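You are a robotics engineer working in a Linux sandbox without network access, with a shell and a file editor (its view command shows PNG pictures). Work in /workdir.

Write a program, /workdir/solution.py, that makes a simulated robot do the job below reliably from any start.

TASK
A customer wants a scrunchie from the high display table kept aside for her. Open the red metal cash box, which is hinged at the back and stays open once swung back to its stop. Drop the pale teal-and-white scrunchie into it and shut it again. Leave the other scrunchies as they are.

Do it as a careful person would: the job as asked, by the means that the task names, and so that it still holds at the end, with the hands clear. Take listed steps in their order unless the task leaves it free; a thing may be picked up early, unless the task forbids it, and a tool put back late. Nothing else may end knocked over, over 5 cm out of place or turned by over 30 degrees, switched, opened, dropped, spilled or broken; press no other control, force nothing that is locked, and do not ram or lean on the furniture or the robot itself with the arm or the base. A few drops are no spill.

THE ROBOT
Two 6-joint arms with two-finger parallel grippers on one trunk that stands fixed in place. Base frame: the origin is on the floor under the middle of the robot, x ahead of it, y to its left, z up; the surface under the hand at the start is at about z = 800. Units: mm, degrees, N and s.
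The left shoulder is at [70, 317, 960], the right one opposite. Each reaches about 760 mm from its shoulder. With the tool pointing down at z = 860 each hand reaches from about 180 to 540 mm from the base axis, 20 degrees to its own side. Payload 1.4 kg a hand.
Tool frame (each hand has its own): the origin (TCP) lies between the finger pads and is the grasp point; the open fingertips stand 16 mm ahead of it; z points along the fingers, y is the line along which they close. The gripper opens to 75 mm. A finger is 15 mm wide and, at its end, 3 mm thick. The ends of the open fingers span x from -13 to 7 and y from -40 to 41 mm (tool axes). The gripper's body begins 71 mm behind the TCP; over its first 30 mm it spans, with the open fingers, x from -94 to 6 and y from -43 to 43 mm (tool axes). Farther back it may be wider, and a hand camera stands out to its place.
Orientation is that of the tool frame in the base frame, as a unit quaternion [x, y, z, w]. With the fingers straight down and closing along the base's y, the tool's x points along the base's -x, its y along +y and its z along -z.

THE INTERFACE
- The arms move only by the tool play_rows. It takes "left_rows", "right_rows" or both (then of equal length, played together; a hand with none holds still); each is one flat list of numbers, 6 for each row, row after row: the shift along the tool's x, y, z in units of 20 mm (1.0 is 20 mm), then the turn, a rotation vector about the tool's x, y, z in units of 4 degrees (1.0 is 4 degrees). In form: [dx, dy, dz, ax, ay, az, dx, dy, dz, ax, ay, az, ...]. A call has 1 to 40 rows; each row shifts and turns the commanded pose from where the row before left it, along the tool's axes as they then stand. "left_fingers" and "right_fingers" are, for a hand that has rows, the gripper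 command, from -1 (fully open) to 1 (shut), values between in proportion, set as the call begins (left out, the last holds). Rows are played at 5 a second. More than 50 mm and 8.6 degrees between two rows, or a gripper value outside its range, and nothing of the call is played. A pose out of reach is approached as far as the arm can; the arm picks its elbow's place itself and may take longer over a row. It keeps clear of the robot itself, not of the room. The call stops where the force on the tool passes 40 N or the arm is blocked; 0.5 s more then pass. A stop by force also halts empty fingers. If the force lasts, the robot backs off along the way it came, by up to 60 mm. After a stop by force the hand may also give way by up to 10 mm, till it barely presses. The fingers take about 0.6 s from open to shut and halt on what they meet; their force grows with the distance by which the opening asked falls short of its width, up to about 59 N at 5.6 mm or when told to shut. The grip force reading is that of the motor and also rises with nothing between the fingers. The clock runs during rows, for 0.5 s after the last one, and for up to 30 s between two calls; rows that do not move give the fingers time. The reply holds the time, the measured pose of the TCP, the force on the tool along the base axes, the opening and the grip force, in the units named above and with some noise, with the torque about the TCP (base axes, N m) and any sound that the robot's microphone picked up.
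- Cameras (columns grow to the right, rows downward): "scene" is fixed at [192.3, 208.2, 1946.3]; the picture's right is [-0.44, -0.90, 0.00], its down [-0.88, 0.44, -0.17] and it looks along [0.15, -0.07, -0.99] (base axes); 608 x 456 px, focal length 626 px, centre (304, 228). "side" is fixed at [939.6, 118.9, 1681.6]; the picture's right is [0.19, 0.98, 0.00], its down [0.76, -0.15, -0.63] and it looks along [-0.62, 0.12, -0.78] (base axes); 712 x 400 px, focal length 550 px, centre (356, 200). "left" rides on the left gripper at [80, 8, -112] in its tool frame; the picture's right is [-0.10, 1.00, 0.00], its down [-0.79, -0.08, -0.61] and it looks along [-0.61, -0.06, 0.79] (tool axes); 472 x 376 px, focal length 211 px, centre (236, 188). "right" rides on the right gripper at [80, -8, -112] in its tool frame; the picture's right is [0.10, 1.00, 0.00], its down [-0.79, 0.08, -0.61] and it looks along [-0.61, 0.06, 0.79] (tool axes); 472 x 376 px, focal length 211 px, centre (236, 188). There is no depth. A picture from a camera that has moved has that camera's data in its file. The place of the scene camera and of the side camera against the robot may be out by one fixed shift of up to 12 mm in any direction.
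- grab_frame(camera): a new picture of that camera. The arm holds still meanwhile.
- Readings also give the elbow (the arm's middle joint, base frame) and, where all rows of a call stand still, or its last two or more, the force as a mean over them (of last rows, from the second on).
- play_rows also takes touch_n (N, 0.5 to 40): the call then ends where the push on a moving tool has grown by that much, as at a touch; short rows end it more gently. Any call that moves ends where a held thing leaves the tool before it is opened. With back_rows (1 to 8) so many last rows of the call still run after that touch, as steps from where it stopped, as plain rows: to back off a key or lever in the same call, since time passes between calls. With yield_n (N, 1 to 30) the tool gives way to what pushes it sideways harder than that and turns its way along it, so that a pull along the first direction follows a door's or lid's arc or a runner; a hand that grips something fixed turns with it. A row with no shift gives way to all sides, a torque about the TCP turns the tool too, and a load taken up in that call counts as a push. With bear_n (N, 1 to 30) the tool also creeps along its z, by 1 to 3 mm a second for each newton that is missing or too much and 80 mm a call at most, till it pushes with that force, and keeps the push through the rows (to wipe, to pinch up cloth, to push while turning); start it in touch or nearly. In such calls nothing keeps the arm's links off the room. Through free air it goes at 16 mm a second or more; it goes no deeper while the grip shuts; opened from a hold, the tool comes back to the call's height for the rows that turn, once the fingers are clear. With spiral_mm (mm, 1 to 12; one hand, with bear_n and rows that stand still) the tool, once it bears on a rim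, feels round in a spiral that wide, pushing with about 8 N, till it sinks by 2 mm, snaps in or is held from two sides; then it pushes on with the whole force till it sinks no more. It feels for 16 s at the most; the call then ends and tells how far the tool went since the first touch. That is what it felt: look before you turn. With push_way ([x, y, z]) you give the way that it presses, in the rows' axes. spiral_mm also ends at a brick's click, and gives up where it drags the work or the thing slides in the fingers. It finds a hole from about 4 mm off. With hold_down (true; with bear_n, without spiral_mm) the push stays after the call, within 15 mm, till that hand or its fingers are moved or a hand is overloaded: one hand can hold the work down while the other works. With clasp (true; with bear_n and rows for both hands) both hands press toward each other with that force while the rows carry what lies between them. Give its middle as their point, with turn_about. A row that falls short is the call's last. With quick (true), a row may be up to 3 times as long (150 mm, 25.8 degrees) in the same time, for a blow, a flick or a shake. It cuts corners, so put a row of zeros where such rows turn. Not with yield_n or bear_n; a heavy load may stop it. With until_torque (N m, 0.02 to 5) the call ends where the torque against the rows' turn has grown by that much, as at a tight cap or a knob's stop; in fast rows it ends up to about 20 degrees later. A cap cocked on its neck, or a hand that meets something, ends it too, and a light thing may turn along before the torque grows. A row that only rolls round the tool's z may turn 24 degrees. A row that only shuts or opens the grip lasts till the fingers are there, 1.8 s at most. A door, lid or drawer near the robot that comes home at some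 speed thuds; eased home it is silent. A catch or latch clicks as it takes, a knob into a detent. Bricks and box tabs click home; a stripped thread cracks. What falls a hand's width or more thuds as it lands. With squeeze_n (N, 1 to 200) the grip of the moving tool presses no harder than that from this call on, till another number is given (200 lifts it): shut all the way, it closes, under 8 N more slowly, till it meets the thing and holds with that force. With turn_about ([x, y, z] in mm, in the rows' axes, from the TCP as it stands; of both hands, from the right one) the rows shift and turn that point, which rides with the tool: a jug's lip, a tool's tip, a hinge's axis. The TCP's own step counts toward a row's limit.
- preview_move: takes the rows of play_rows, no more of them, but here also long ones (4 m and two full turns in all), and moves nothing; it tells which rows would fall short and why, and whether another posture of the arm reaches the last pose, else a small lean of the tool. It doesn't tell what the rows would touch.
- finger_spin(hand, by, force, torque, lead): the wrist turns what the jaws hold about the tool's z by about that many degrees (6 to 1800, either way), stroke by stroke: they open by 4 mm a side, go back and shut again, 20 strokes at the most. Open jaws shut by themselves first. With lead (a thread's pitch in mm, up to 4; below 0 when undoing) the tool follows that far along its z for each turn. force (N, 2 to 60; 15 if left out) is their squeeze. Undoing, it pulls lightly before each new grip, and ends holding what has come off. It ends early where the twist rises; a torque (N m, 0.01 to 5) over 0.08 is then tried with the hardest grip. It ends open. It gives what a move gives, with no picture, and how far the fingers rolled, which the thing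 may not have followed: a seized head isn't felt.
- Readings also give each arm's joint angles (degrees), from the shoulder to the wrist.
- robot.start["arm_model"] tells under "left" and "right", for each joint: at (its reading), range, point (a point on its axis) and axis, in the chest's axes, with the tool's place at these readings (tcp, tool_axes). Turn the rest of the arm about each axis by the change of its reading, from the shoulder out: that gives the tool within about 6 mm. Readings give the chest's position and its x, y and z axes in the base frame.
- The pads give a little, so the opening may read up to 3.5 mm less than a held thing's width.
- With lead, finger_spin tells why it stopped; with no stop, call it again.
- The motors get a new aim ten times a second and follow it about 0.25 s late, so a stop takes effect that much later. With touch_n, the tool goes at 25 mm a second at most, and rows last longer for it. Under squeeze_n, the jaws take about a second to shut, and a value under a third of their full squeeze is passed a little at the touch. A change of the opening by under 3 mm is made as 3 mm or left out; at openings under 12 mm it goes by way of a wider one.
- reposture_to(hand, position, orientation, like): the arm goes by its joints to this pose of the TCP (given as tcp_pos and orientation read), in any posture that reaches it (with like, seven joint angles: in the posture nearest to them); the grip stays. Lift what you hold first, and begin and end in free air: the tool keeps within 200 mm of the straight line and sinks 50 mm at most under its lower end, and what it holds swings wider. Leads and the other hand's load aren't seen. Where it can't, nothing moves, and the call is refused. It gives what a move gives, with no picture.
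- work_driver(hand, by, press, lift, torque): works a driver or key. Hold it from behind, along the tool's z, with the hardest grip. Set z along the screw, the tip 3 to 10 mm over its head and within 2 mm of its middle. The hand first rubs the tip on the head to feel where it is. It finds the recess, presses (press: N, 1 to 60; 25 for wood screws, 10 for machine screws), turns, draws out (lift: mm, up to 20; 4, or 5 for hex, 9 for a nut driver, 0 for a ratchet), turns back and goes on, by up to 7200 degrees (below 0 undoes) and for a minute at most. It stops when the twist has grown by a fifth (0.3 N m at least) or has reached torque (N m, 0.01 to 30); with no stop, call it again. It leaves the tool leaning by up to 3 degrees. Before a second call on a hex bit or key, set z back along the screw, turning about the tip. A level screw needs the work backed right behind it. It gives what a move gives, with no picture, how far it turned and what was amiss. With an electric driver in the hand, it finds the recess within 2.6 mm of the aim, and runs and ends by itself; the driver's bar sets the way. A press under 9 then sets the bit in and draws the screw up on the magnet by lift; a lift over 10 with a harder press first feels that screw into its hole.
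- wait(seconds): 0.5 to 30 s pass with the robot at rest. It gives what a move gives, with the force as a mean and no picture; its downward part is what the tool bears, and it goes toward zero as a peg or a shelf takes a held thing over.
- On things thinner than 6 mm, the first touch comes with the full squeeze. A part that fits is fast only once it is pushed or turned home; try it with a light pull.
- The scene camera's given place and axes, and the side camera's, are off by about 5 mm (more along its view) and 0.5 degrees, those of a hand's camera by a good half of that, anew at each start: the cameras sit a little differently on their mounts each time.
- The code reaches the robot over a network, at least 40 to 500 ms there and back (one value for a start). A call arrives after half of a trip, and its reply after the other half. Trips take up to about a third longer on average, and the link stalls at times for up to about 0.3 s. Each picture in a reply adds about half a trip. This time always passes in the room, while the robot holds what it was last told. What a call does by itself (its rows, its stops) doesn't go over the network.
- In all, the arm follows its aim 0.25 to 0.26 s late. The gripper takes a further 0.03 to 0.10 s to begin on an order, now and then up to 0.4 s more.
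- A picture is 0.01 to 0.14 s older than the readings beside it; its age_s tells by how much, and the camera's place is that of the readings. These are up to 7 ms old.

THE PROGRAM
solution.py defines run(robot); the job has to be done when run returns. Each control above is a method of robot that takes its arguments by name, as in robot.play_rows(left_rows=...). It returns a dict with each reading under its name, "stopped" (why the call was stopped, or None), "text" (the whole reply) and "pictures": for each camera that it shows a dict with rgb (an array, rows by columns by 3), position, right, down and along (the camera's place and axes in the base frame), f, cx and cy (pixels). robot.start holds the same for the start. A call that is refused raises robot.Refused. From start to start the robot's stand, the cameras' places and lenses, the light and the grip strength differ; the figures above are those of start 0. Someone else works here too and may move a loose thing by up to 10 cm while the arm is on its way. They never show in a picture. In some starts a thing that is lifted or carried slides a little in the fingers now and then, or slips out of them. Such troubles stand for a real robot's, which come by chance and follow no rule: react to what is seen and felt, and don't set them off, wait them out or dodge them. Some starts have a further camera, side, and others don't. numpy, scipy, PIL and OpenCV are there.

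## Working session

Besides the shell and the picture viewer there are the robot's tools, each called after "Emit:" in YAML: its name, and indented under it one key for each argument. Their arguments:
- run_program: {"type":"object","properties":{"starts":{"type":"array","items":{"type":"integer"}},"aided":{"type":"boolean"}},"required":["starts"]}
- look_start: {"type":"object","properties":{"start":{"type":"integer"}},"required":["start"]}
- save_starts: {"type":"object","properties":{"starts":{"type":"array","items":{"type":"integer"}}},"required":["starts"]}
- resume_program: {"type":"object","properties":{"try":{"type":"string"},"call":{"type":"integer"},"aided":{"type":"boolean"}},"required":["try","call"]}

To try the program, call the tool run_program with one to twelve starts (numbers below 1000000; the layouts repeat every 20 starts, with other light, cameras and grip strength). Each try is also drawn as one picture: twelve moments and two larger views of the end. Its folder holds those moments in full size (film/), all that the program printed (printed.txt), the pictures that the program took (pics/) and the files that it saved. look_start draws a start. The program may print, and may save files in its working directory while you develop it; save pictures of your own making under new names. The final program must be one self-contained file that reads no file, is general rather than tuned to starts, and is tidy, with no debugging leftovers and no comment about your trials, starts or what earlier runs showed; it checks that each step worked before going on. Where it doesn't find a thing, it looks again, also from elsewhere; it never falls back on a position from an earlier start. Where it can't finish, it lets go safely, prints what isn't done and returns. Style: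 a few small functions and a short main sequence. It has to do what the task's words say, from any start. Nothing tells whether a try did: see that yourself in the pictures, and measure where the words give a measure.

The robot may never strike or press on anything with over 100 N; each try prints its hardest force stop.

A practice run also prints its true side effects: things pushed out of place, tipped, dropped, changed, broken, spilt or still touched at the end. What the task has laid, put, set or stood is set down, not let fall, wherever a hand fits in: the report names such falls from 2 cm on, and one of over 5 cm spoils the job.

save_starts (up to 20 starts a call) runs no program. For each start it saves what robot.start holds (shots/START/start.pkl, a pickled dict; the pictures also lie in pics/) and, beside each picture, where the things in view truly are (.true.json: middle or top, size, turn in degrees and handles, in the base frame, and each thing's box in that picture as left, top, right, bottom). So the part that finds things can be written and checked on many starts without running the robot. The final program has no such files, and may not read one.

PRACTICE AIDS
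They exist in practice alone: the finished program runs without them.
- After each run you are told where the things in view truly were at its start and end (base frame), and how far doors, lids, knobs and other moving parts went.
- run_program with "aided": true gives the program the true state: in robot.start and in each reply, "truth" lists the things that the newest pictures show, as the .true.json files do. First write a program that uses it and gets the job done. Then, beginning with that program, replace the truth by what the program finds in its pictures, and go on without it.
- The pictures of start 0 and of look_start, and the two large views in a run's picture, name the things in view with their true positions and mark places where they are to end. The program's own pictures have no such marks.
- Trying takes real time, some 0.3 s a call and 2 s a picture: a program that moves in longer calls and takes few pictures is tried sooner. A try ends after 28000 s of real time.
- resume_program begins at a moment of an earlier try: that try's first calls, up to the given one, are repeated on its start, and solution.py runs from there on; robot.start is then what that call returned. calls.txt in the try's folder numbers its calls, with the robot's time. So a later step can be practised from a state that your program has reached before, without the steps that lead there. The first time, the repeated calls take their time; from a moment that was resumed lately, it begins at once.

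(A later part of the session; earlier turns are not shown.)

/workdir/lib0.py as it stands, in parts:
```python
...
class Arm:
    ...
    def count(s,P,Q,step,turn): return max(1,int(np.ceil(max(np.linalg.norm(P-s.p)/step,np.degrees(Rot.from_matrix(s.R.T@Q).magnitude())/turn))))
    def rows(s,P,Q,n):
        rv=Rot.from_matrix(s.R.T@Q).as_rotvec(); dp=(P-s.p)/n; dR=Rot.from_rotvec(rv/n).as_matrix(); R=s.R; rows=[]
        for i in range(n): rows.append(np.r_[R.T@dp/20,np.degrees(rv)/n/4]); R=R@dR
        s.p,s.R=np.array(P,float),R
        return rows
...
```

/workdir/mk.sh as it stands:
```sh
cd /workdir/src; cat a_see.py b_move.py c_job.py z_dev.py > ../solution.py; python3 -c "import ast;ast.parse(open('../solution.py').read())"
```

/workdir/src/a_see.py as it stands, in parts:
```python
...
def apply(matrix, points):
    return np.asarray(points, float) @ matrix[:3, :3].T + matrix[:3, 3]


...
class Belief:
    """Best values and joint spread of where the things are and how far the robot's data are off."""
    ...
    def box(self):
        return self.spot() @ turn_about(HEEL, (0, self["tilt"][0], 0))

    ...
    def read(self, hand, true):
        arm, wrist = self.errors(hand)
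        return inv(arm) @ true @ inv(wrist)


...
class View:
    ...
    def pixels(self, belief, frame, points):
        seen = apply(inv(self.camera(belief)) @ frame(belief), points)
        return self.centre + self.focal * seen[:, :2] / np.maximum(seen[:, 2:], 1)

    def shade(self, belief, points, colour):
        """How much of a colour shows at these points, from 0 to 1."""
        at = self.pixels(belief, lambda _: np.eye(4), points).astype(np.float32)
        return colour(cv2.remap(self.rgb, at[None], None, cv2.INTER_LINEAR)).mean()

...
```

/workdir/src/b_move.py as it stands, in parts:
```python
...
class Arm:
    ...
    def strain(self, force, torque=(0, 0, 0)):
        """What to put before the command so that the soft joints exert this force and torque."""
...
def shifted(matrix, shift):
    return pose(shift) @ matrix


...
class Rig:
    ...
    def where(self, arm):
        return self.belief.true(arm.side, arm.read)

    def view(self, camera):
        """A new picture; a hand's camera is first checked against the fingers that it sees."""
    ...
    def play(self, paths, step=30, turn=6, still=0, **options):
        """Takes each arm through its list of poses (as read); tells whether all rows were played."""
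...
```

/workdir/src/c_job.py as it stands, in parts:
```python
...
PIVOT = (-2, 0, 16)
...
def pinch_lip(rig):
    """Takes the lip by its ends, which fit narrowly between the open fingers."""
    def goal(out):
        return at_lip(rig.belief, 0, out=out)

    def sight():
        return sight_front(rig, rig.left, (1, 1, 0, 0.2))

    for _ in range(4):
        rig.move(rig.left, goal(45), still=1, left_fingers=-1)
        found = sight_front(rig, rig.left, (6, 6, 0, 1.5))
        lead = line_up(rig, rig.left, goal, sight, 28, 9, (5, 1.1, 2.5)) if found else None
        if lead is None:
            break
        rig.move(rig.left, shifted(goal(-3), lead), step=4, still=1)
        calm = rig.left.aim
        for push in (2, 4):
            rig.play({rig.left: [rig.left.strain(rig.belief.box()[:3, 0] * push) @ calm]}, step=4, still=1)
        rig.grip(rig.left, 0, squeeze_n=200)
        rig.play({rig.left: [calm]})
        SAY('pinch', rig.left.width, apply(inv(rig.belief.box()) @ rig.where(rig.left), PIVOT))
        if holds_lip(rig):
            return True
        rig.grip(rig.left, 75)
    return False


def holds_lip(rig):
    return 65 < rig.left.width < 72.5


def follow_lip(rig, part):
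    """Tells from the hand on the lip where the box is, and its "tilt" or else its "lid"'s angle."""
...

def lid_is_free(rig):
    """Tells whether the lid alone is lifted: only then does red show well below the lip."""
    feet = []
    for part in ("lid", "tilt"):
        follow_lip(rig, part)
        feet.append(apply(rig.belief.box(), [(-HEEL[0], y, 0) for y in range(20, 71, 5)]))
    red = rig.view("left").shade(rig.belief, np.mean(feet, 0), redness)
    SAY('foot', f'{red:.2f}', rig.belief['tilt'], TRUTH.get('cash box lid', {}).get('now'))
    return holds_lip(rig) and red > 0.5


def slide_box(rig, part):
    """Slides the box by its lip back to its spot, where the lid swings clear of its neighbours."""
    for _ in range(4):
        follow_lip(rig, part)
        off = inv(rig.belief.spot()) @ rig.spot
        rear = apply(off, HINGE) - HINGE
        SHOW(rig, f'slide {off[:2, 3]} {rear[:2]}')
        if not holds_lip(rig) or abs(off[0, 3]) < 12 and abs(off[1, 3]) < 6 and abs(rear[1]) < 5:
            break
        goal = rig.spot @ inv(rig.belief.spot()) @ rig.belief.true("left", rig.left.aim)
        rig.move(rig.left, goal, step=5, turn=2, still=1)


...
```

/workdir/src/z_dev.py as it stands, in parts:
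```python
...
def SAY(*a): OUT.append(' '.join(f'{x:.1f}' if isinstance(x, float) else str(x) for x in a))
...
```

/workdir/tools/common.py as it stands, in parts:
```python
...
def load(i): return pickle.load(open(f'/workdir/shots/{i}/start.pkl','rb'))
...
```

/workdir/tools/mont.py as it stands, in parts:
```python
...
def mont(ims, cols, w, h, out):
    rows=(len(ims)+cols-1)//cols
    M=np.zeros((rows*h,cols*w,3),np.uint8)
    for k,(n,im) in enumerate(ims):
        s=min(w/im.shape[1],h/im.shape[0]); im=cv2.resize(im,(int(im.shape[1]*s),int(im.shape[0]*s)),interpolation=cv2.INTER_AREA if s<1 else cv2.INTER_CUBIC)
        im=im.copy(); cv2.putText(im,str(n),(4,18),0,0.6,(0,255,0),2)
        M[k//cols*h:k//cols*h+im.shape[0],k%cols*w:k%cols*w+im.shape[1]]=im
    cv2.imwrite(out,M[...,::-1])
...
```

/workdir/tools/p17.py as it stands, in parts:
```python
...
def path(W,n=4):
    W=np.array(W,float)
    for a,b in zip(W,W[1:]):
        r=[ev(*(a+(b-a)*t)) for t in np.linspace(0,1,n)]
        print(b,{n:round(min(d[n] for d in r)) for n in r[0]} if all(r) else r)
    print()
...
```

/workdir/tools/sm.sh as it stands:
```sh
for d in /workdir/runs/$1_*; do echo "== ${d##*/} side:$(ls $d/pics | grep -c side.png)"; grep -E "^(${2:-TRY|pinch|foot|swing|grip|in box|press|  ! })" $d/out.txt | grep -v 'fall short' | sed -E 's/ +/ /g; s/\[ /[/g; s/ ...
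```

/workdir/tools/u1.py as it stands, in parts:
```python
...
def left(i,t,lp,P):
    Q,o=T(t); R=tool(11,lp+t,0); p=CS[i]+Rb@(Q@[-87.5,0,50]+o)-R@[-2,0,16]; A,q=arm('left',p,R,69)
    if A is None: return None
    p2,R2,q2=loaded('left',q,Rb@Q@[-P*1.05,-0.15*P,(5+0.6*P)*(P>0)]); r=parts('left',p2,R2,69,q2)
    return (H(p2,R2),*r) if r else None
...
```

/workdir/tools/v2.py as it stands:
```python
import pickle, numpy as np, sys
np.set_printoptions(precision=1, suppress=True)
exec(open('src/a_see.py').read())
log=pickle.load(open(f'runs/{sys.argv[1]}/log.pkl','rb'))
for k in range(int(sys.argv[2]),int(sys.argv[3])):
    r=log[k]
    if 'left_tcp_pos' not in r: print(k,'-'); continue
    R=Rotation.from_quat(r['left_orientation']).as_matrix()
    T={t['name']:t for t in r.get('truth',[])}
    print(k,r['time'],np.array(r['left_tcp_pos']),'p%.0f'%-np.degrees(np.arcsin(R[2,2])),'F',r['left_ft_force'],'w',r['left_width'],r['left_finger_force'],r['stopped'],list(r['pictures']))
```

Emit:
run_program:
  starts: [16,17,18,19,20,21,22,24]
  aided: true

```text
start 16: the program ran to its end; ended at 182 s after 88 calls; force stops 0; side effects: none; picture: runs/051_start16/film.png
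truly, at the start (base frame, mm): scrunchie middle [461.0, 438.0, 971.0], turned -10.0 degrees; cash box middle [422.0, 208.0, 826.0], turned -79.0 degrees; zip pouch middle [467.0, -201.0, 857.0], turned 100.0 degrees; shoe riser middle [479.0, -443.0, 828.0], turned 100.0 degrees; sneaker middle [480.0, -448.0, 904.0], turned 94.0 degrees; scrunchie middle [423.0, 467.0, 943.0], turned -110.0 degrees; scrunchie middle [454.0, 566.0, 943.0], turned -160.0 degrees; quilted handbag middle [449.0, -10.0, 880.0], turned 100.0 degrees; woven shoulder bag middle [401.0, -24.0, 1072.0], turned 100.0 degrees; pedestal tray middle [486.0, 498.0, 873.0], turned 100.0 degrees; sneaker middle [620.0, -436.0, 848.0], turned 92.0 degrees; scrunchie middle [491.0, 528.0, 971.0], turned -60.0 degrees; sweater on a hanger middle [121.0, 907.0, 941.0], turned 86.0 degrees; visor middle [654.0, -157.0, 836.0], turned 96.0 degrees; sweater on a hanger middle [75.0, 910.0, 941.0], turned 86.0 degrees; scrunchie middle [523.0, 434.0, 943.0], turned 100.0 degrees
truly, at the end (base frame, mm): scrunchie middle [461.0, 438.0, 971.0], turned -10.0 degrees; cash box middle [435.0, 212.0, 827.0], turned -81.0 degrees; scrunchie middle [423.0, 467.0, 943.0], turned -110.0 degrees; scrunchie middle [454.0, 566.0, 943.0], turned -160.0 degrees; scrunchie middle [491.0, 528.0, 971.0], turned -60.0 degrees; zip pouch middle [467.0, -201.0, 857.0], turned 100.0 degrees; woven shoulder bag middle [401.0, -24.0, 1072.0], turned 100.0 degrees; pedestal tray middle [486.0, 498.0, 873.0], turned 100.0 degrees; sneaker middle [480.0, -448.0, 904.0], turned 94.0 degrees; scrunchie middle [523.0, 434.0, 943.0], turned 100.0 degrees; shoe riser middle [479.0, -443.0, 828.0], turned 100.0 degrees; scrunchie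 middle [550.0, 530.0, 943.0], turned 150.0 degrees; quilted handbag middle [449.0, -12.0, 880.0], turned 100.0 degrees; cash box lid middle [432.0, 211.0, 876.0], turned to -0.0 degrees (shut 0.0, open 105.0)
truly, parts that move: cash box lid turns from 0 (shut) to 105 (open) degrees: -0 at the start, -0 to 0.2 on the way, -0 at the end
Not done: open the cash box, put the teal scrunchie into it, shut the cash box

start 17: the program ran to its end; ended at 170 s after 103 calls; force stops 0; side effects: none; picture: runs/051_start17/film.png
truly, at the start (base frame, mm): scrunchie middle [461.0, 438.0, 971.0], turned -10.0 degrees; cash box middle [422.0, 208.0, 826.0], turned -79.0 degrees; zip pouch middle [467.0, -201.0, 857.0], turned 100.0 degrees; shoe riser middle [479.0, -443.0, 828.0], turned 100.0 degrees; sneaker middle [480.0, -448.0, 904.0], turned 94.0 degrees; scrunchie middle [423.0, 467.0, 943.0], turned -110.0 degrees; scrunchie middle [454.0, 566.0, 943.0], turned -160.0 degrees; quilted handbag middle [449.0, -10.0, 880.0], turned 100.0 degrees; pedestal tray middle [486.0, 498.0, 873.0], turned 100.0 degrees; woven shoulder bag middle [401.0, -24.0, 1072.0], turned 100.0 degrees; scrunchie middle [491.0, 528.0, 971.0], turned -60.0 degrees; sneaker middle [620.0, -436.0, 848.0], turned 92.0 degrees; visor middle [654.0, -157.0, 836.0], turned 96.0 degrees; sweater on a hanger middle [121.0, 907.0, 941.0], turned 86.0 degrees; scrunchie middle [523.0, 434.0, 943.0], turned 100.0 degrees; sweater on a hanger middle [75.0, 910.0, 941.0], turned 86.0 degrees
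truly, at the end (base frame, mm): scrunchie middle [425.0, 210.0, 817.0], turned -15.0 degrees; cash box middle [423.0, 207.0, 827.0], turned -77.0 degrees; scrunchie middle [422.0, 468.0, 943.0], turned -110.0 degrees; scrunchie middle [454.0, 566.0, 943.0], turned -160.0 degrees; scrunchie middle [491.0, 528.0, 971.0], turned -60.0 degrees; pedestal tray middle [486.0, 498.0, 873.0], turned 100.0 degrees; zip pouch middle [467.0, -201.0, 857.0], turned 100.0 degrees; woven shoulder bag middle [401.0, -24.0, 1072.0], turned 100.0 degrees; scrunchie middle [524.0, 433.0, 943.0], turned 100.0 degrees; sneaker middle [480.0, -448.0, 904.0], turned 94.0 degrees; scrunchie middle [550.0, 530.0, 943.0], turned 150.0 degrees; shoe riser middle [479.0, -443.0, 828.0], turned 100.0 degrees; cash box lid middle [421.0, 206.0, 876.0], turned to -0.0 degrees (shut 0.0, open 105.0); quilted handbag middle [449.0, -12.0, 880.0], turned 100.0 degrees
truly, parts that move: cash box lid turns from 0 (shut) to 105 (open) degrees: -0 at the start, -0 to 105 on the way, -0 at the end
Done.

start 18: the program ran to its end; ended at 159 s after 87 calls; force stops 0; side effects: none; picture: runs/051_start18/film.png
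truly, at the start (base frame, mm): scrunchie middle [455.0, 444.0, 971.0], turned -15.0 degrees; cash box middle [422.0, 208.0, 826.0], turned -79.0 degrees; zip pouch middle [467.0, -201.0, 857.0], turned 100.0 degrees; shoe riser middle [479.0, -443.0, 828.0], turned 100.0 degrees; sneaker middle [480.0, -448.0, 904.0], turned 94.0 degrees; scrunchie middle [419.0, 476.0, 943.0], turned -115.0 degrees; scrunchie middle [458.0, 571.0, 943.0], turned -165.0 degrees; pedestal tray middle [485.0, 501.0, 873.0], turned 95.0 degrees; quilted handbag middle [449.0, -10.0, 880.0], turned 100.0 degrees; woven shoulder bag middle [401.0, -24.0, 1072.0], turned 100.0 degrees; scrunchie middle [491.0, 530.0, 971.0], turned -65.0 degrees; sneaker middle [620.0, -436.0, 848.0], turned 92.0 degrees; scrunchie middle [516.0, 434.0, 943.0], turned 95.0 degrees; visor middle [654.0, -157.0, 836.0], turned 96.0 degrees; scrunchie middle [550.0, 527.0, 943.0], turned 145.0 degrees; sweater on a hanger middle [121.0, 907.0, 941.0], turned 86.0 degrees
truly, at the end (base frame, mm): scrunchie middle [425.0, 214.0, 817.0], turned -21.0 degrees; cash box middle [425.0, 210.0, 827.0], turned -75.0 degrees; scrunchie middle [419.0, 480.0, 943.0], turned -113.0 degrees; scrunchie middle [458.0, 571.0, 943.0], turned -165.0 degrees; scrunchie middle [493.0, 534.0, 971.0], turned -63.0 degrees; zip pouch middle [467.0, -201.0, 857.0], turned 100.0 degrees; pedestal tray middle [485.0, 501.0, 873.0], turned 95.0 degrees; woven shoulder bag middle [401.0, -24.0, 1072.0], turned 100.0 degrees; scrunchie middle [517.0, 434.0, 943.0], turned 94.0 degrees; sneaker middle [480.0, -448.0, 904.0], turned 94.0 degrees; shoe riser middle [479.0, -443.0, 828.0], turned 100.0 degrees; cash box lid middle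 [423.0, 210.0, 876.0], turned to -0.0 degrees (shut 0.0, open 105.0); scrunchie middle [550.0, 527.0, 943.0], turned 145.0 degrees; quilted handbag middle [449.0, -11.0, 880.0], turned 100.0 degrees
truly, parts that move: cash box lid turns from 0 (shut) to 105 (open) degrees: -0 at the start, -0 to 105 on the way, -0 at the end
Done.

start 19: the program ran to its end; ended at 181 s after 102 calls; force stops 0; side effects: none; picture: runs/051_start19/film.png
truly, at the start (base frame, mm): scrunchie middle [461.0, 439.0, 971.0], turned -11.0 degrees; cash box middle [422.0, 208.0, 826.0], turned -79.0 degrees; zip pouch middle [467.0, -201.0, 857.0], turned 100.0 degrees; shoe riser middle [479.0, -443.0, 828.0], turned 100.0 degrees; sneaker middle [480.0, -448.0, 904.0], turned 94.0 degrees; scrunchie middle [422.0, 469.0, 943.0], turned -111.0 degrees; scrunchie middle [455.0, 567.0, 943.0], turned -161.0 degrees; quilted handbag middle [449.0, -10.0, 880.0], turned 100.0 degrees; woven shoulder bag middle [401.0, -24.0, 1072.0], turned 100.0 degrees; pedestal tray middle [486.0, 499.0, 873.0], turned 99.0 degrees; scrunchie middle [491.0, 528.0, 971.0], turned -61.0 degrees; sneaker middle [620.0, -436.0, 848.0], turned 92.0 degrees; sweater on a hanger middle [121.0, 907.0, 941.0], turned 86.0 degrees; visor middle [654.0, -157.0, 836.0], turned 96.0 degrees; sweater on a hanger middle [75.0, 910.0, 941.0], turned 86.0 degrees; scrunchie middle [522.0, 434.0, 943.0], turned 99.0 degrees
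truly, at the end (base frame, mm): scrunchie middle [436.0, 220.0, 817.0], turned -13.0 degrees; cash box middle [434.0, 209.0, 826.0], turned -78.0 degrees; scrunchie middle [422.0, 469.0, 943.0], turned -111.0 degrees; scrunchie middle [455.0, 567.0, 943.0], turned -161.0 degrees; scrunchie middle [491.0, 528.0, 971.0], turned -61.0 degrees; zip pouch middle [467.0, -201.0, 857.0], turned 100.0 degrees; woven shoulder bag middle [401.0, -24.0, 1072.0], turned 100.0 degrees; pedestal tray middle [486.0, 499.0, 873.0], turned 99.0 degrees; scrunchie middle [522.0, 434.0, 943.0], turned 99.0 degrees; sneaker middle [480.0, -448.0, 904.0], turned 94.0 degrees; shoe riser middle [479.0, -443.0, 828.0], turned 100.0 degrees; scrunchie middle [550.0, 530.0, 943.0], turned 149.0 degrees; quilted handbag middle [449.0, -11.0, 880.0], turned 100.0 degrees; cash box lid middle [431.0, 209.0, 876.0], turned to -0.0 degrees (shut 0.0, open 105.0)
truly, parts that move: cash box lid turns from 0 (shut) to 105 (open) degrees: -0 at the start, -0 to 105 on the way, -0 at the end
Done.

start 20: the program ran to its end; ended at 220 s after 132 calls; force stops 0; side effects: none; picture: runs/051_start20/film.png
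truly, at the start (base frame, mm): scrunchie middle [426.0, 403.0, 971.0], turned -10.0 degrees; cash box middle [386.0, 172.0, 826.0], turned -79.0 degrees; zip pouch middle [432.0, -236.0, 857.0], turned 100.0 degrees; shoe riser middle [444.0, -478.0, 828.0], turned 100.0 degrees; sneaker middle [445.0, -483.0, 904.0], turned 94.0 degrees; scrunchie middle [387.0, 432.0, 943.0], turned -110.0 degrees; scrunchie middle [418.0, 531.0, 943.0], turned -160.0 degrees; quilted handbag middle [414.0, -46.0, 880.0], turned 100.0 degrees; woven shoulder bag middle [365.0, -59.0, 1072.0], turned 100.0 degrees; pedestal tray middle [451.0, 463.0, 873.0], turned 100.0 degrees; scrunchie middle [456.0, 492.0, 971.0], turned -60.0 degrees; visor middle [618.0, -192.0, 836.0], turned 96.0 degrees; sneaker middle [585.0, -471.0, 848.0], turned 92.0 degrees; sweater on a hanger middle [85.0, 871.0, 941.0], turned 86.0 degrees; scrunchie middle [488.0, 398.0, 943.0], turned 100.0 degrees; scrunchie middle [514.0, 495.0, 943.0], turned 150.0 degrees
truly, at the end (base frame, mm): scrunchie middle [399.0, 189.0, 817.0], turned -14.0 degrees; cash box middle [385.0, 175.0, 827.0], turned -76.0 degrees; scrunchie middle [387.0, 433.0, 943.0], turned -110.0 degrees; scrunchie middle [418.0, 531.0, 943.0], turned -160.0 degrees; scrunchie middle [456.0, 492.0, 971.0], turned -60.0 degrees; zip pouch middle [432.0, -236.0, 857.0], turned 100.0 degrees; woven shoulder bag middle [365.0, -59.0, 1072.0], turned 100.0 degrees; pedestal tray middle [451.0, 463.0, 873.0], turned 100.0 degrees; scrunchie middle [488.0, 398.0, 943.0], turned 99.0 degrees; scrunchie middle [514.0, 495.0, 943.0], turned 150.0 degrees; sneaker middle [445.0, -483.0, 904.0], turned 94.0 degrees; quilted handbag middle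 [414.0, -46.0, 880.0], turned 100.0 degrees; shoe riser middle [444.0, -478.0, 828.0], turned 100.0 degrees; cash box lid middle [383.0, 175.0, 876.0], turned to -0.0 degrees (shut 0.0, open 105.0); trucker cap middle [414.0, -24.0, 1292.0], turned 110.0 degrees; visor middle [618.0, -192.0, 836.0], turned 96.0 degrees
truly, parts that move: cash box lid turns from 0 (shut) to 105 (open) degrees: -0 at the start, -0 to 105 on the way, -0 at the end
Done.

start 21: the program ran to its end; ended at 209 s after 111 calls; force stops 0; side effects: none; picture: runs/051_start21/film.png
truly, at the start (base frame, mm): scrunchie middle [497.0, 473.0, 971.0], turned -10.0 degrees; cash box middle [457.0, 243.0, 826.0], turned -79.0 degrees; shoe riser middle [515.0, -407.0, 828.0], turned 100.0 degrees; sneaker middle [516.0, -412.0, 904.0], turned 94.0 degrees; zip pouch middle [503.0, -165.0, 857.0], turned 100.0 degrees; sneaker middle [656.0, -400.0, 848.0], turned 92.0 degrees; scrunchie middle [458.0, 502.0, 943.0], turned -110.0 degrees; sweater on a hanger middle [156.0, 942.0, 941.0], turned 86.0 degrees; scrunchie middle [489.0, 601.0, 943.0], turned -160.0 degrees; sweater on a hanger middle [111.0, 945.0, 941.0], turned 86.0 degrees; quilted handbag middle [484.0, 25.0, 880.0], turned 100.0 degrees; sweater on a hanger middle [65.0, 949.0, 941.0], turned 86.0 degrees; visor middle [689.0, -121.0, 836.0], turned 96.0 degrees; woven shoulder bag middle [436.0, 11.0, 1072.0], turned 100.0 degrees; pedestal tray middle [521.0, 534.0, 873.0], turned 100.0 degrees; sweater on a hanger middle [20.0, 952.0, 941.0], turned 86.0 degrees
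truly, at the end (base frame, mm): scrunchie middle [450.0, 261.0, 817.0], turned -3.0 degrees; cash box middle [455.0, 252.0, 827.0], turned -78.0 degrees; scrunchie middle [458.0, 502.0, 943.0], turned -110.0 degrees; scrunchie middle [489.0, 601.0, 943.0], turned -160.0 degrees; scrunchie middle [526.0, 563.0, 971.0], turned -60.0 degrees; zip pouch middle [503.0, -165.0, 857.0], turned 100.0 degrees; pedestal tray middle [521.0, 534.0, 873.0], turned 100.0 degrees; sneaker middle [516.0, -412.0, 904.0], turned 94.0 degrees; woven shoulder bag middle [436.0, 11.0, 1072.0], turned 100.0 degrees; scrunchie middle [559.0, 470.0, 943.0], turned 100.0 degrees; shoe riser middle [515.0, -407.0, 828.0], turned 100.0 degrees; cash box lid middle [453.0, 251.0, 876.0], turned to -0.0 degrees (shut 0.0, open 105.0); scrunchie middle [585.0, 565.0, 943.0], turned 150.0 degrees; quilted handbag middle [484.0, 25.0, 880.0], turned 100.0 degrees
truly, parts that move: cash box lid turns from 0 (shut) to 105 (open) degrees: -0 at the start, -0 to 105 on the way, -0 at the end
Done.

start 22: the program ran to its end; ended at 193 s after 98 calls; force stops 0; side effects: none; picture: runs/051_start22/film.png
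truly, at the start (base frame, mm): scrunchie middle [461.0, 438.0, 971.0], turned -10.0 degrees; cash box middle [422.0, 208.0, 826.0], turned -79.0 degrees; zip pouch middle [467.0, -201.0, 857.0], turned 100.0 degrees; shoe riser middle [479.0, -443.0, 828.0], turned 100.0 degrees; sneaker middle [480.0, -448.0, 904.0], turned 94.0 degrees; scrunchie middle [423.0, 467.0, 943.0], turned -110.0 degrees; scrunchie middle [454.0, 566.0, 943.0], turned -160.0 degrees; quilted handbag middle [449.0, -10.0, 880.0], turned 100.0 degrees; woven shoulder bag middle [401.0, -24.0, 1072.0], turned 100.0 degrees; pedestal tray middle [486.0, 498.0, 873.0], turned 100.0 degrees; scrunchie middle [491.0, 528.0, 971.0], turned -60.0 degrees; sneaker middle [620.0, -436.0, 848.0], turned 92.0 degrees; sweater on a hanger middle [121.0, 907.0, 941.0], turned 86.0 degrees; visor middle [654.0, -157.0, 836.0], turned 96.0 degrees; sweater on a hanger middle [75.0, 910.0, 941.0], turned 86.0 degrees; scrunchie middle [523.0, 434.0, 943.0], turned 100.0 degrees
truly, at the end (base frame, mm): scrunchie middle [430.0, 210.0, 817.0], turned -22.0 degrees; cash box middle [429.0, 209.0, 826.0], turned -78.0 degrees; scrunchie middle [422.0, 467.0, 943.0], turned -110.0 degrees; scrunchie middle [454.0, 566.0, 943.0], turned -160.0 degrees; zip pouch middle [467.0, -201.0, 857.0], turned 100.0 degrees; scrunchie middle [491.0, 528.0, 971.0], turned -60.0 degrees; woven shoulder bag middle [401.0, -24.0, 1072.0], turned 100.0 degrees; pedestal tray middle [486.0, 498.0, 873.0], turned 100.0 degrees; sneaker middle [480.0, -448.0, 904.0], turned 94.0 degrees; scrunchie middle [524.0, 433.0, 943.0], turned 100.0 degrees; shoe riser middle [479.0, -443.0, 828.0], turned 100.0 degrees; scrunchie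 middle [550.0, 530.0, 943.0], turned 150.0 degrees; quilted handbag middle [449.0, -11.0, 880.0], turned 100.0 degrees; cash box lid middle [427.0, 208.0, 876.0], turned to -0.0 degrees (shut 0.0, open 105.0)
truly, parts that move: cash box lid turns from 0 (shut) to 105 (open) degrees: -0 at the start, -0 to 105 on the way, -0 at the end
Done.

start 24: the program ran to its end; ended at 174 s after 105 calls; force stops 0; side effects: none; picture: runs/051_start24/film.png
truly, at the start (base frame, mm): scrunchie middle [497.0, 473.0, 971.0], turned -10.0 degrees; cash box middle [457.0, 243.0, 826.0], turned -79.0 degrees; shoe riser middle [515.0, -407.0, 828.0], turned 100.0 degrees; sneaker middle [516.0, -412.0, 904.0], turned 94.0 degrees; zip pouch middle [503.0, -165.0, 857.0], turned 100.0 degrees; sneaker middle [656.0, -400.0, 848.0], turned 92.0 degrees; scrunchie middle [458.0, 502.0, 943.0], turned -110.0 degrees; scrunchie middle [489.0, 601.0, 943.0], turned -160.0 degrees; sweater on a hanger middle [156.0, 942.0, 941.0], turned 86.0 degrees; sweater on a hanger middle [111.0, 945.0, 941.0], turned 86.0 degrees; quilted handbag middle [484.0, 25.0, 880.0], turned 100.0 degrees; visor middle [689.0, -121.0, 836.0], turned 96.0 degrees; sweater on a hanger middle [65.0, 949.0, 941.0], turned 86.0 degrees; pedestal tray middle [521.0, 534.0, 873.0], turned 100.0 degrees; woven shoulder bag middle [436.0, 11.0, 1072.0], turned 100.0 degrees; scrunchie middle [526.0, 563.0, 971.0], turned -60.0 degrees
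truly, at the end (base frame, mm): scrunchie middle [457.0, 249.0, 817.0], turned -8.0 degrees; cash box middle [456.0, 244.0, 826.0], turned -76.0 degrees; scrunchie middle [458.0, 502.0, 943.0], turned -110.0 degrees; scrunchie middle [489.0, 601.0, 943.0], turned -160.0 degrees; zip pouch middle [503.0, -165.0, 857.0], turned 100.0 degrees; scrunchie middle [526.0, 563.0, 971.0], turned -60.0 degrees; sneaker middle [516.0, -412.0, 904.0], turned 94.0 degrees; pedestal tray middle [521.0, 534.0, 873.0], turned 100.0 degrees; woven shoulder bag middle [436.0, 11.0, 1072.0], turned 100.0 degrees; shoe riser middle [515.0, -407.0, 828.0], turned 100.0 degrees; scrunchie middle [558.0, 469.0, 943.0], turned 100.0 degrees; cash box lid middle [453.0, 243.0, 876.0], turned to -0.0 degrees (shut 0.0, open 105.0); scrunchie middle [585.0, 565.0, 943.0], turned 150.0 degrees; quilted handbag middle [484.0, 25.0, 880.0], turned 100.0 degrees
truly, parts that move: cash box lid turns from 0 (shut) to 105 (open) degrees: -0 at the start, -0 to 105 on the way, -0 at the end
Done.
```

```bash
cd /workdir; cp src/c_job.py src/c_job_v9.py; cat runs/051_start16/out.txt | grep -v '  fit' | sed -E 's/ +/ /g; s/\[ /[/g' | cut -c1-175
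```

```text
TRY open the cash box
servo [6.3 -2.7 1.8] [0. 0. 0.]
servo [-0.7 -0.8 0.5] [4.3 -1. 1.2]
pinch 69.7 [-83.2 -0.5 58.6]
tilt [20.5 3.7 1.8] l [-92.2 -0. 52.2] F[-6.4 1.9 -6.1] w69.7 box [2.3 1.3 11.6] 0.0 8 lid 0.1
tilt [14.2 1.1 3.4] l [-92.3 0. 52.5] F[-6.9 2.1 -6.2] w69.7 box [8.8 1.3 10.6] -1.0 7 lid 0.1
tilt [3.2 1.1 2.7] l [-92.3 0. 52.5] F[-6.9 2.5 -6.7] w69.7 box [19.3 -0.4 13.4] -1.0 7 lid 0.1
foot 0.20 [9.5] 0.1
stem0 l [-92.3 0. 52.5] F[-6. 1.9 -6. ] w69.7 h0p59 r [-144.3 -27.7 44.3] F[-0.2 -1.3 3. ] w52.0 h25p16 box [19.2 -0.4 13.4] -1.0 7 lid 0.1
servo [3.7 1.4 -1.3] [0. 0. 0.]
stem1 l [-91.7 -0. 53.1] F[-5.3 1.9 -5.8] w69.7 h0p59 r [-101.1 -7.6 29.2] F[-3. -2.9 2.4] w52.0 h22p16 box [19.2 -0.5 13.4] -1.0 7 lid 0.1
stem2 l [-91.6 0. 53.2] F[-4.6 2.9 -6.4] w69.7 h0p59 r [-79.3 7.6 29.5] F[-6. -4.2 4.5] w51.8 h23p14 box [19.2 -0.5 13.4] -1.0 7 lid 0.1
stem3 l [-90.6 -0.1 53.7] F[-4.6 2. -5.4] w69.7 h0p59 r [-77.2 6.7 28. ] F[-8.3 -1.9 4.9] w51.6 h23p14 box [20.2 -0.6 13.6] -1.0 7 lid 0.1
pull 10 7.0 64 l [-96.1 -0.8 52.8] F[11. -0.8 -5.3] w69.7 h-0p60 r [-76.8 6.3 27.5] F[-9.9 -1.6 5. ] w51.2 h23p14 box [20.2 -0.6 13.6] -1.0 7 lid 0.2
foot 0.41 [10.] 0.2
pull 16 8.3 86 l [-94.5 0.9 53.1] F[21.9 -2.1 -5.7] w69.7 h0p60 r [-72.1 6.2 26.3] F[-14.9 -3.2 6.4] w50.7 h23p14 box [19. -0.2 14.5] -1.0 8 lid 0.2
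foot 0.57 [10.3] 0.2
pull end l [-88.5 -0.6 51.2] F[0.6 0.4 -3.4] w69.7 h0p59 r [-73.9 9.7 30.2] F[-1.4 -0.6 -0.6] w51.7 h24p13 box [18.1 -0. 13.5] -2.0 7 lid 0.1
pull back l [-89. -0.6 51. ] F[1.8 0.8 -2.7] w69.7 h0p59 r [-107. -7.1 32.3] F[3. 2.7 -2.1] w52.0 h24p14 box [18.3 -0. 12.5] -2.0 7 lid 0.2
foot 0.10 [9.2] 0.2
slide [-10.2 0.8] [-10.3 4.2] l [-92.3 0. 52.5] F[0.8 1. -3.1] w69.7 box [17.5 0.1 12. ] -2.0 6 lid 0.2
TRY open the cash box
servo [5.9 -3.8 2.9] [0. 0. 0.]
servo [-0.4 -0.7 0.4] [4.2 -1.8 1.9]
pinch 69.7 [-83.4 -0.7 58.9]
 ! 55 stopped in row 7 (left hand): the held thing left the tool; the commanded pose is now the measured o
tilt [1.4 -0.4 -10.6] l [-91.7 0. 51.6] F[-2.5 2. -1.9] w0.0 box [15.3 -1. 4.9] -1.0 0 lid -0.0
foot 1.00 [14.3] -0.0
TRY open the cash box
servo [5.6 -3.2 2.2] [0. 0. 0.]
servo [0.3 -0.3 0.6] [3.9 -1.4 1.4]
pinch 69.7 [-82.9 -0.5 59.6]
tilt [12.6 2.9 1.3] l [-92.1 0. 52.1] F[-3.1 2.1 -8.2] w69.5 box [16.1 -2.2 11.8] 0.0 7 lid 0.1
tilt [12.3 2.4 2.4] l [-92.2 0. 52.3] F[-6.4 2.5 -7.1] w69.4 box [16.3 -2.2 11.7] 0.0 6 lid 0.1
tilt [10.4 0.2 2.2] l [-92.3 0. 52.4] F[-7. 2.3 -5.9] w69.5 box [18.7 -0.2 11.1] -1.0 6 lid 0.1
foot 0.80 [9.] 0.1
foot 0.69 [9.] 0.1
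foot 0.49 [19.3] 0.2
slide [-3.7 1.3] [-3.7 3.8] l [-91.2 -0. 51.2] F[8. -2.2 -3.8] w69.4 box [11.6 -0.1 25.2] -1.0 15 lid 0.2
 ! 82 stopped in row 5 (left hand): the held thing left the tool; the commanded pose is now the measured o
end l [-86.7 -0.9 189.2] F[-4.7 3.2 -3.5] w74.8 box [13.5 1.8 1. ] -2.0 0 lid -0.0
```

```bash
cd /workdir; sh tools/sm.sh 051 | tail -14
```

```text
== 051_start17 side:3
TRY open the cash box|pinch 69.5 [-86.4 0.3 56.3]|foot 0.16 [9.6] 0.0|foot 0.14 [9.9] 0.1|foot 0.15 [9.9] 0.1|foot 0.21 [10.2] 0.1|foot 0.25 [11.] 0.1|foot 0.15 [11.5] 0.1|foot 0.09 [12.2] 0.1|foot 0.03 [13.5] 0.1|foot 0.03 [14.6] 0.1|foot 0.01 [16.6] 0.1|foot 0.02 [18.3] 0.2|foot 1.00 [23.8] 20.3|foot 1.00 [21.6] 18.4|swing 70 64 l [125.9 3.1 219. ] F[-6.2 2.7 -3.4] w69.8 box [1.8 -1.4 1. ] 2.0 0 lid 103.7|TRY put the teal scrunchie into it|grip 23.0|in box [4.1 3.1 18.7]|TRY shut the cash box| ! 97 heard: click|
== 051_start18 side:3
TRY open the cash box|pinch 69.8 [-89.3 1.2 55.6]|foot 0.00 [10.1] 0.1|foot 0.02 [10.3] 0.2|foot 1.00 [13.2] 12.7|foot 1.00 [20.5] 17.8|swing 70 64 l [129.6 2.1 217.2] F[4.6 -1.5 5.2] w69.6 box [4.6 1.9 1. ] 4.0 0 lid 105.0|TRY put the teal scrunchie into it|grip 23.6|in box [4.8 5.9 15.4]|TRY shut the cash box| ! 82 heard: click|
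== 051_start19 side:3
TRY open the cash box|pinch 69.6 [-86.1 -0.1 57.2]|foot 0.06 [10.2] 0.1|foot 0.08 [10.6] 0.1|foot 0.13 [11.] 0.2|foot 0.22 [11.5] 0.2|foot 0.10 [12.5] 0.2|foot 0.10 [12.9] 0.2|foot 0.09 [13.5] 0.2|foot 1.00 [18.9] 15.5|foot 1.00 [22.4] 18.5|swing 64 58 l [127.7 3.2 220.4] F[-5.3 3.4 -2.5] w69.6 box [12. -1.3 1. ] 1.0 0 lid 104.5|TRY put the teal scrunchie into it|grip 22.1|in box [6.5 10.9 19.3]|TRY shut the cash box| ! 96 heard: click|
== 051_start20 side:3
TRY open the cash box|pinch 69.8 [-86.6 -0.2 57.1]| ! 22 stopped in row 10 (left hand): the held thing left the tool; the commanded pose is now the measured |foot 1.00 [9.8] -0.0|TRY open the cash box|pinch 69.6 [-87.4 0.3 55.6]|foot 0.24 [10.2] 0.1|foot 0.33 [10.2] 0.1|foot 0.39 [10.2] 0.1|foot 0.47 [10.5] 0.1|foot 0.42 [10.6] 0.1|foot 0.47 [11.6] 0.2|foot 0.43 [12.3] 0.2|foot 0.42 [12.9] 0.2|foot 0.45 [14.1] 0.2|foot 1.00 [19.5] 16.4|foot 1.00 [22.1] 18.5|swing 70 64 l [125.9 7.4 221.9] F[-1.9 3.1 -1.1] w69.6 box [0.6 2.9 1. ] 2.0 0 lid 104.5|TRY put the teal scrunchie into it|grip 21.4|in box [18.6 8.9 17.7]|TRY shut the cash box| ! 126 heard: click|
== 051_start21 side:3
TRY open the cash box|pinch 69.5 [-85.1 0.6 57. ]|foot 0.39 [10.4] 0.1|foot 0.25 [10.3] 0.1|foot 0.29 [10.3] 0.1|foot 0.27 [10.9] 0.1|foot 0.28 [11.5] 0.1|foot 0.32 [12.4] 0.1|foot 0.46 [13.2] 0.2|foot 0.47 [14.2] 0.2|foot 0.22 [15.4] 0.2|foot 0.15 [16.2] 0.2|foot 0.00 [18.] 0.2|foot 1.00 [24.5] 19.9|foot 1.00 [22.4] 18.2| ! 65 stopped in row 37 (left hand): the held thing left the tool; the commanded pose is now the measured |swing 64 52 l [114.4 -0.3 219.5] F[3.4 0.1 1.1] w14.6 box [-0.4 9.2 1. ] 1.0 0 lid 105.0|TRY put the teal scrunchie into it|grip 18.5|in box [17.3 8.6 11.3]|TRY shut the cash box| ! 103 heard: click|
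== 051_start22 side:3
TRY open the cash box|pinch 69.7 [-87.1 0.2 56.5]|foot 0.15 [10.1] 0.1|foot 0.20 [10.1] 0.2|foot 0.24 [10.4] 0.2|foot 1.00 [13.2] 10.9|foot 1.00 [13.7] 11.2|foot 1.00 [22.] 18.2| ! 54 stopped in row 40 (left hand): the held thing left the tool; the commanded pose is now the measured |swing 64 58 l [125.5 2.4 218.3] F[-2.5 0.2 -2.1] w40.0 box [7.1 -0.3 1. ] 1.0 0 lid 105.0|TRY put the teal scrunchie into it|grip 24.9|in box [12.3 0.2 11.5]|TRY shut the cash box| ! 92 heard: click|
== 051_start24 side:3
TRY open the cash box|pinch 69.6 [-85.5 0.4 57. ]|foot 0.10 [10.6] 0.1|foot 0.15 [10.2] 0.1|foot 0.10 [10.1] 0.1|foot 0.17 [10.7] 0.2|foot 0.19 [11.2] 0.2|foot 0.14 [12.] 0.2|foot 0.13 [12.9] 0.2|foot 0.00 [14.3] 0.2|foot 0.00 [15.7] 0.2|foot 1.00 [22.1] 18.7|foot 1.00 [21.1] 17.8|swing 64 52 l [128. 4.5 218.4] F[3.5 0.1 4.4] w69.6 box [-0.8 1.2 1. ] 2.0 1 lid 105.0|TRY put the teal scrunchie into it|grip 21.6|in box [6.2 5.9 18.8]|TRY shut the cash box| ! 99 heard: click|
```

```bash
cd /workdir; cat > tools/v3.py <<'E'
# raw redness along a column below the lip in every left picture taken while the lip is held
import pickle, numpy as np, glob, cv2, sys
sys.path.insert(0,'tools'); from mont import mont
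np.set_printoptions(precision=1, suppress=True, linewidth=200)
ims=[]
for d in sorted(glob.glob('runs/051_*')):
    log=pickle.load(open(d+'/log.pkl','rb')); w=75; lid=0; rows=[]
    for k,r in enumerate(log):
        w=r.get('left_width',w)
        for t in r.get('truth',[]):
            if t['name']=='cash box lid': lid=t['now']
        if k and 'left' in r.get('pictures',{}) and 65<w<72.5:
            rgb=r['pictures']['left']['rgb'].astype(float)
            patch=rgb[70:150:8,265:300].mean(1); R,G,B=np.log(patch+12).T
            rows.append((k,lid,R-G-abs(G-B),r['pictures']['left']['rgb']))
    for k,lid,v,im in (rows[:1]+[x for x in rows if x[1]>5][:1]+(rows[-3:-1] if '16' in d else [])):
        print(d[-2:],k,lid,v)
        if d[-2:] in ('16','22'): ims.append((f'{d[-2:]} {k} {lid}',im))
mont(ims,3,472,376,'view/foot.png')
E
python3 tools/v3.py
```

```text
16 21 0.1 [0.1 0.1 0.1 0.1 0.  0.6 1.2 1.2 1.3 1.5]
16 78 0.1 [0.1 0.1 0.1 0.1 0.1 1.  1.1 1.3 1.4 1.6]
16 79 0.1 [0.1 0.1 0.1 0.1 0.1 0.9 1.1 1.2 1.3 1.6]
17 19 0.0 [0.1 0.1 0.2 0.1 0.1 0.2 1.  1.2 1.4 1.5]
17 50 20.3 [0.2 0.9 1.4 1.6 1.4 1.4 1.4 1.3 1.2 1. ]
18 19 0.1 [0.1 0.1 0.1 0.1 0.  0.2 1.1 1.2 1.3 1.5]
18 32 12.7 [0.1 0.1 0.  0.7 1.1 1.3 1.5 1.1 1.1 1.1]
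19 21 0.1 [0.1 0.1 0.1 0.1 0.  0.3 1.1 1.2 1.3 1.5]
19 46 15.5 [0.1 0.6 1.1 1.4 1.5 1.1 1.3 1.1 0.8 1. ]
20 46 0.1 [0.1 0.1 0.1 0.1 0.1 0.2 0.7 1.2 1.3 1.4]
20 75 16.4 [0.1 0.4 1.1 1.4 1.5 1.4 1.1 0.9 0.9 1. ]
21 19 0.1 [0.  0.  0.  0.  0.2 0.8 1.3 1.4 1.5 1.5]
21 52 19.9 [1.4 1.5 1.6 1.1 1.4 1.3 1.3 1.1 1.  0.8]
22 23 0.1 [0.2 0.2 0.2 0.2 0.1 0.3 1.  1.2 1.3 1.5]
22 37 10.9 [0.2 0.2 0.2 0.2 1.  1.3 1.5 1.5 1.1 1.1]
24 17 0.1 [0.  0.  0.1 0.1 0.4 1.1 1.1 1.2 1.4 1.4]
24 48 18.7 [1.2 1.3 1.4 1.3 1.3 1.3 1.1 1.1 1.  0.8]
```

View /workdir/view/foot.png

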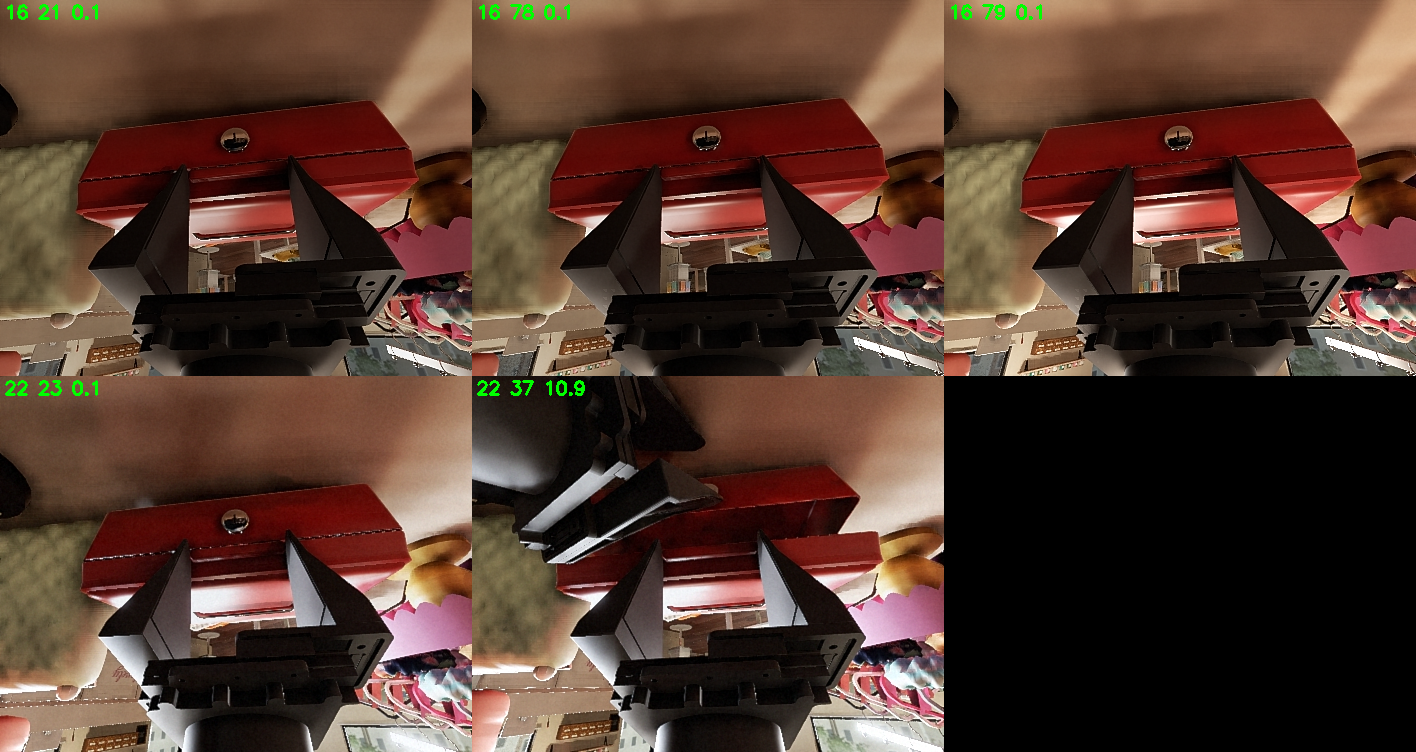

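```bash
cd /workdir/src; python3 - <<'E'
s=open('c_job.py').read()
def rep(a,b,n=1):
    global s
    assert s.count(a)>=1,a
    s=s.replace(a,b) if n==0 else s.replace(a,b,n)
i=s.index("def lid_is_free"); j=s.index("def slide_box")
s=s[:i]+'''def lid_is_free(rig):
    """Tells whether the lid alone is lifted: the red inside then shows where the lock would be."""
    follow_lip(rig, "tilt")
    lock = [(-83, y, z) for y in range(-6, 7, 3) for z in range(26, 39, 3)]
    red = rig.view("left").shade(rig.belief, Belief.box, lock, redness)
    SAY('foot', f'{red:.2f}', TRUTH.get('cash box lid', {}).get('now'))
    return holds_lip(rig) and red > 0.8


'''+s[j:]
rep('''        for push in (2, 4):
            rig.play({rig.left: [rig.left.strain(rig.belief.box()[:3, 0] * push) @ calm]}, step=4, still=1)
''','''        for push in (2, 4, 4, 4, 4, 4, 4):
            rig.play({rig.left: [rig.left.strain(rig.belief.box()[:3, 0] * push) @ calm]}, step=4, still=1)
            SAY('  h', apply(inv(rig.belief.box()) @ rig.where(rig.left), PIVOT))
            if apply(inv(rig.belief.box()) @ rig.where(rig.left), PIVOT)[2] > 56.8:
                calm = shifted(calm, (0, 0, -1.5))
            elif push == 4:
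                break
''')
open('c_job.py','w').write(s)
s=open('a_see.py').read()
rep('''    def shade(self, belief, points, colour):
        """How much of a colour shows at these points, from 0 to 1."""
        at = self.pixels(belief, lambda _: np.eye(4), points).astype(np.float32)''','''    def shade(self, belief, frame, points, colour):
        """How much of a colour shows at these points, from 0 to 1."""
        at = self.pixels(belief, frame, points).astype(np.float32)''')
open('a_see.py','w').write(s)
E
cd ..; sh mk.sh; grep -B6 -A3 'held thing' runs/051_start20/out.txt | grep -v fit | sed -E 's/ +/ /g; s/\[ /[/g' | cut -c1-150 | head; python3 tools/v2.py 051_start20 17 24
```

```text
servo [-0.5 -1.1 0.2] [3.7 -2. 1.2]
servo [-0.2 -0.3 -0.4] [3.5 -2.8 1.3]
pinch 69.8 [-86.6 -0.2 57.1]
 ! 22 stopped in row 10 (left hand): the held thing left the tool; the commanded pose is now the measured 
tilt [42.7 -1.3 2.2] l [-92.4 0.1 52.6] F[0.5 0.6 1.2] w0.0 box [24. 1.2 5.1] -1.0 0 lid -0.0
foot 1.00 [9.8] -0.0
17 25.9 [290.4 152.1 865.3] p53 F [-4.1, 0.9, 0.5] w 75.0 0.1 None []
18 27.3 [290.7 152.2 864.9] p54 F [-5.1, -0.7, 1.7] w 75.0 0.1 None []
19 28.7 [291.1 152.4 865.1] p54 F [-6.4, -1.1, 1.4] w 75.0 0.1 None []
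20 30.7 [291.5 153.9 865.1] p54 F [-4.6, 0.3, -0.1] w 69.8 58.5 None []
21 31.5 [290.8 153.5 865.3] p54 F [0.6, -1.6, -0.6] w 69.8 58.7 None []
22 34.5 [315.4 170.1 893.1] p72 F [0.6, 0.7, 1.1] w 0.0 42.3 stopped in row 10 (left hand): the held thing left the tool; the commanded pose is now the measured one []
23 -
```

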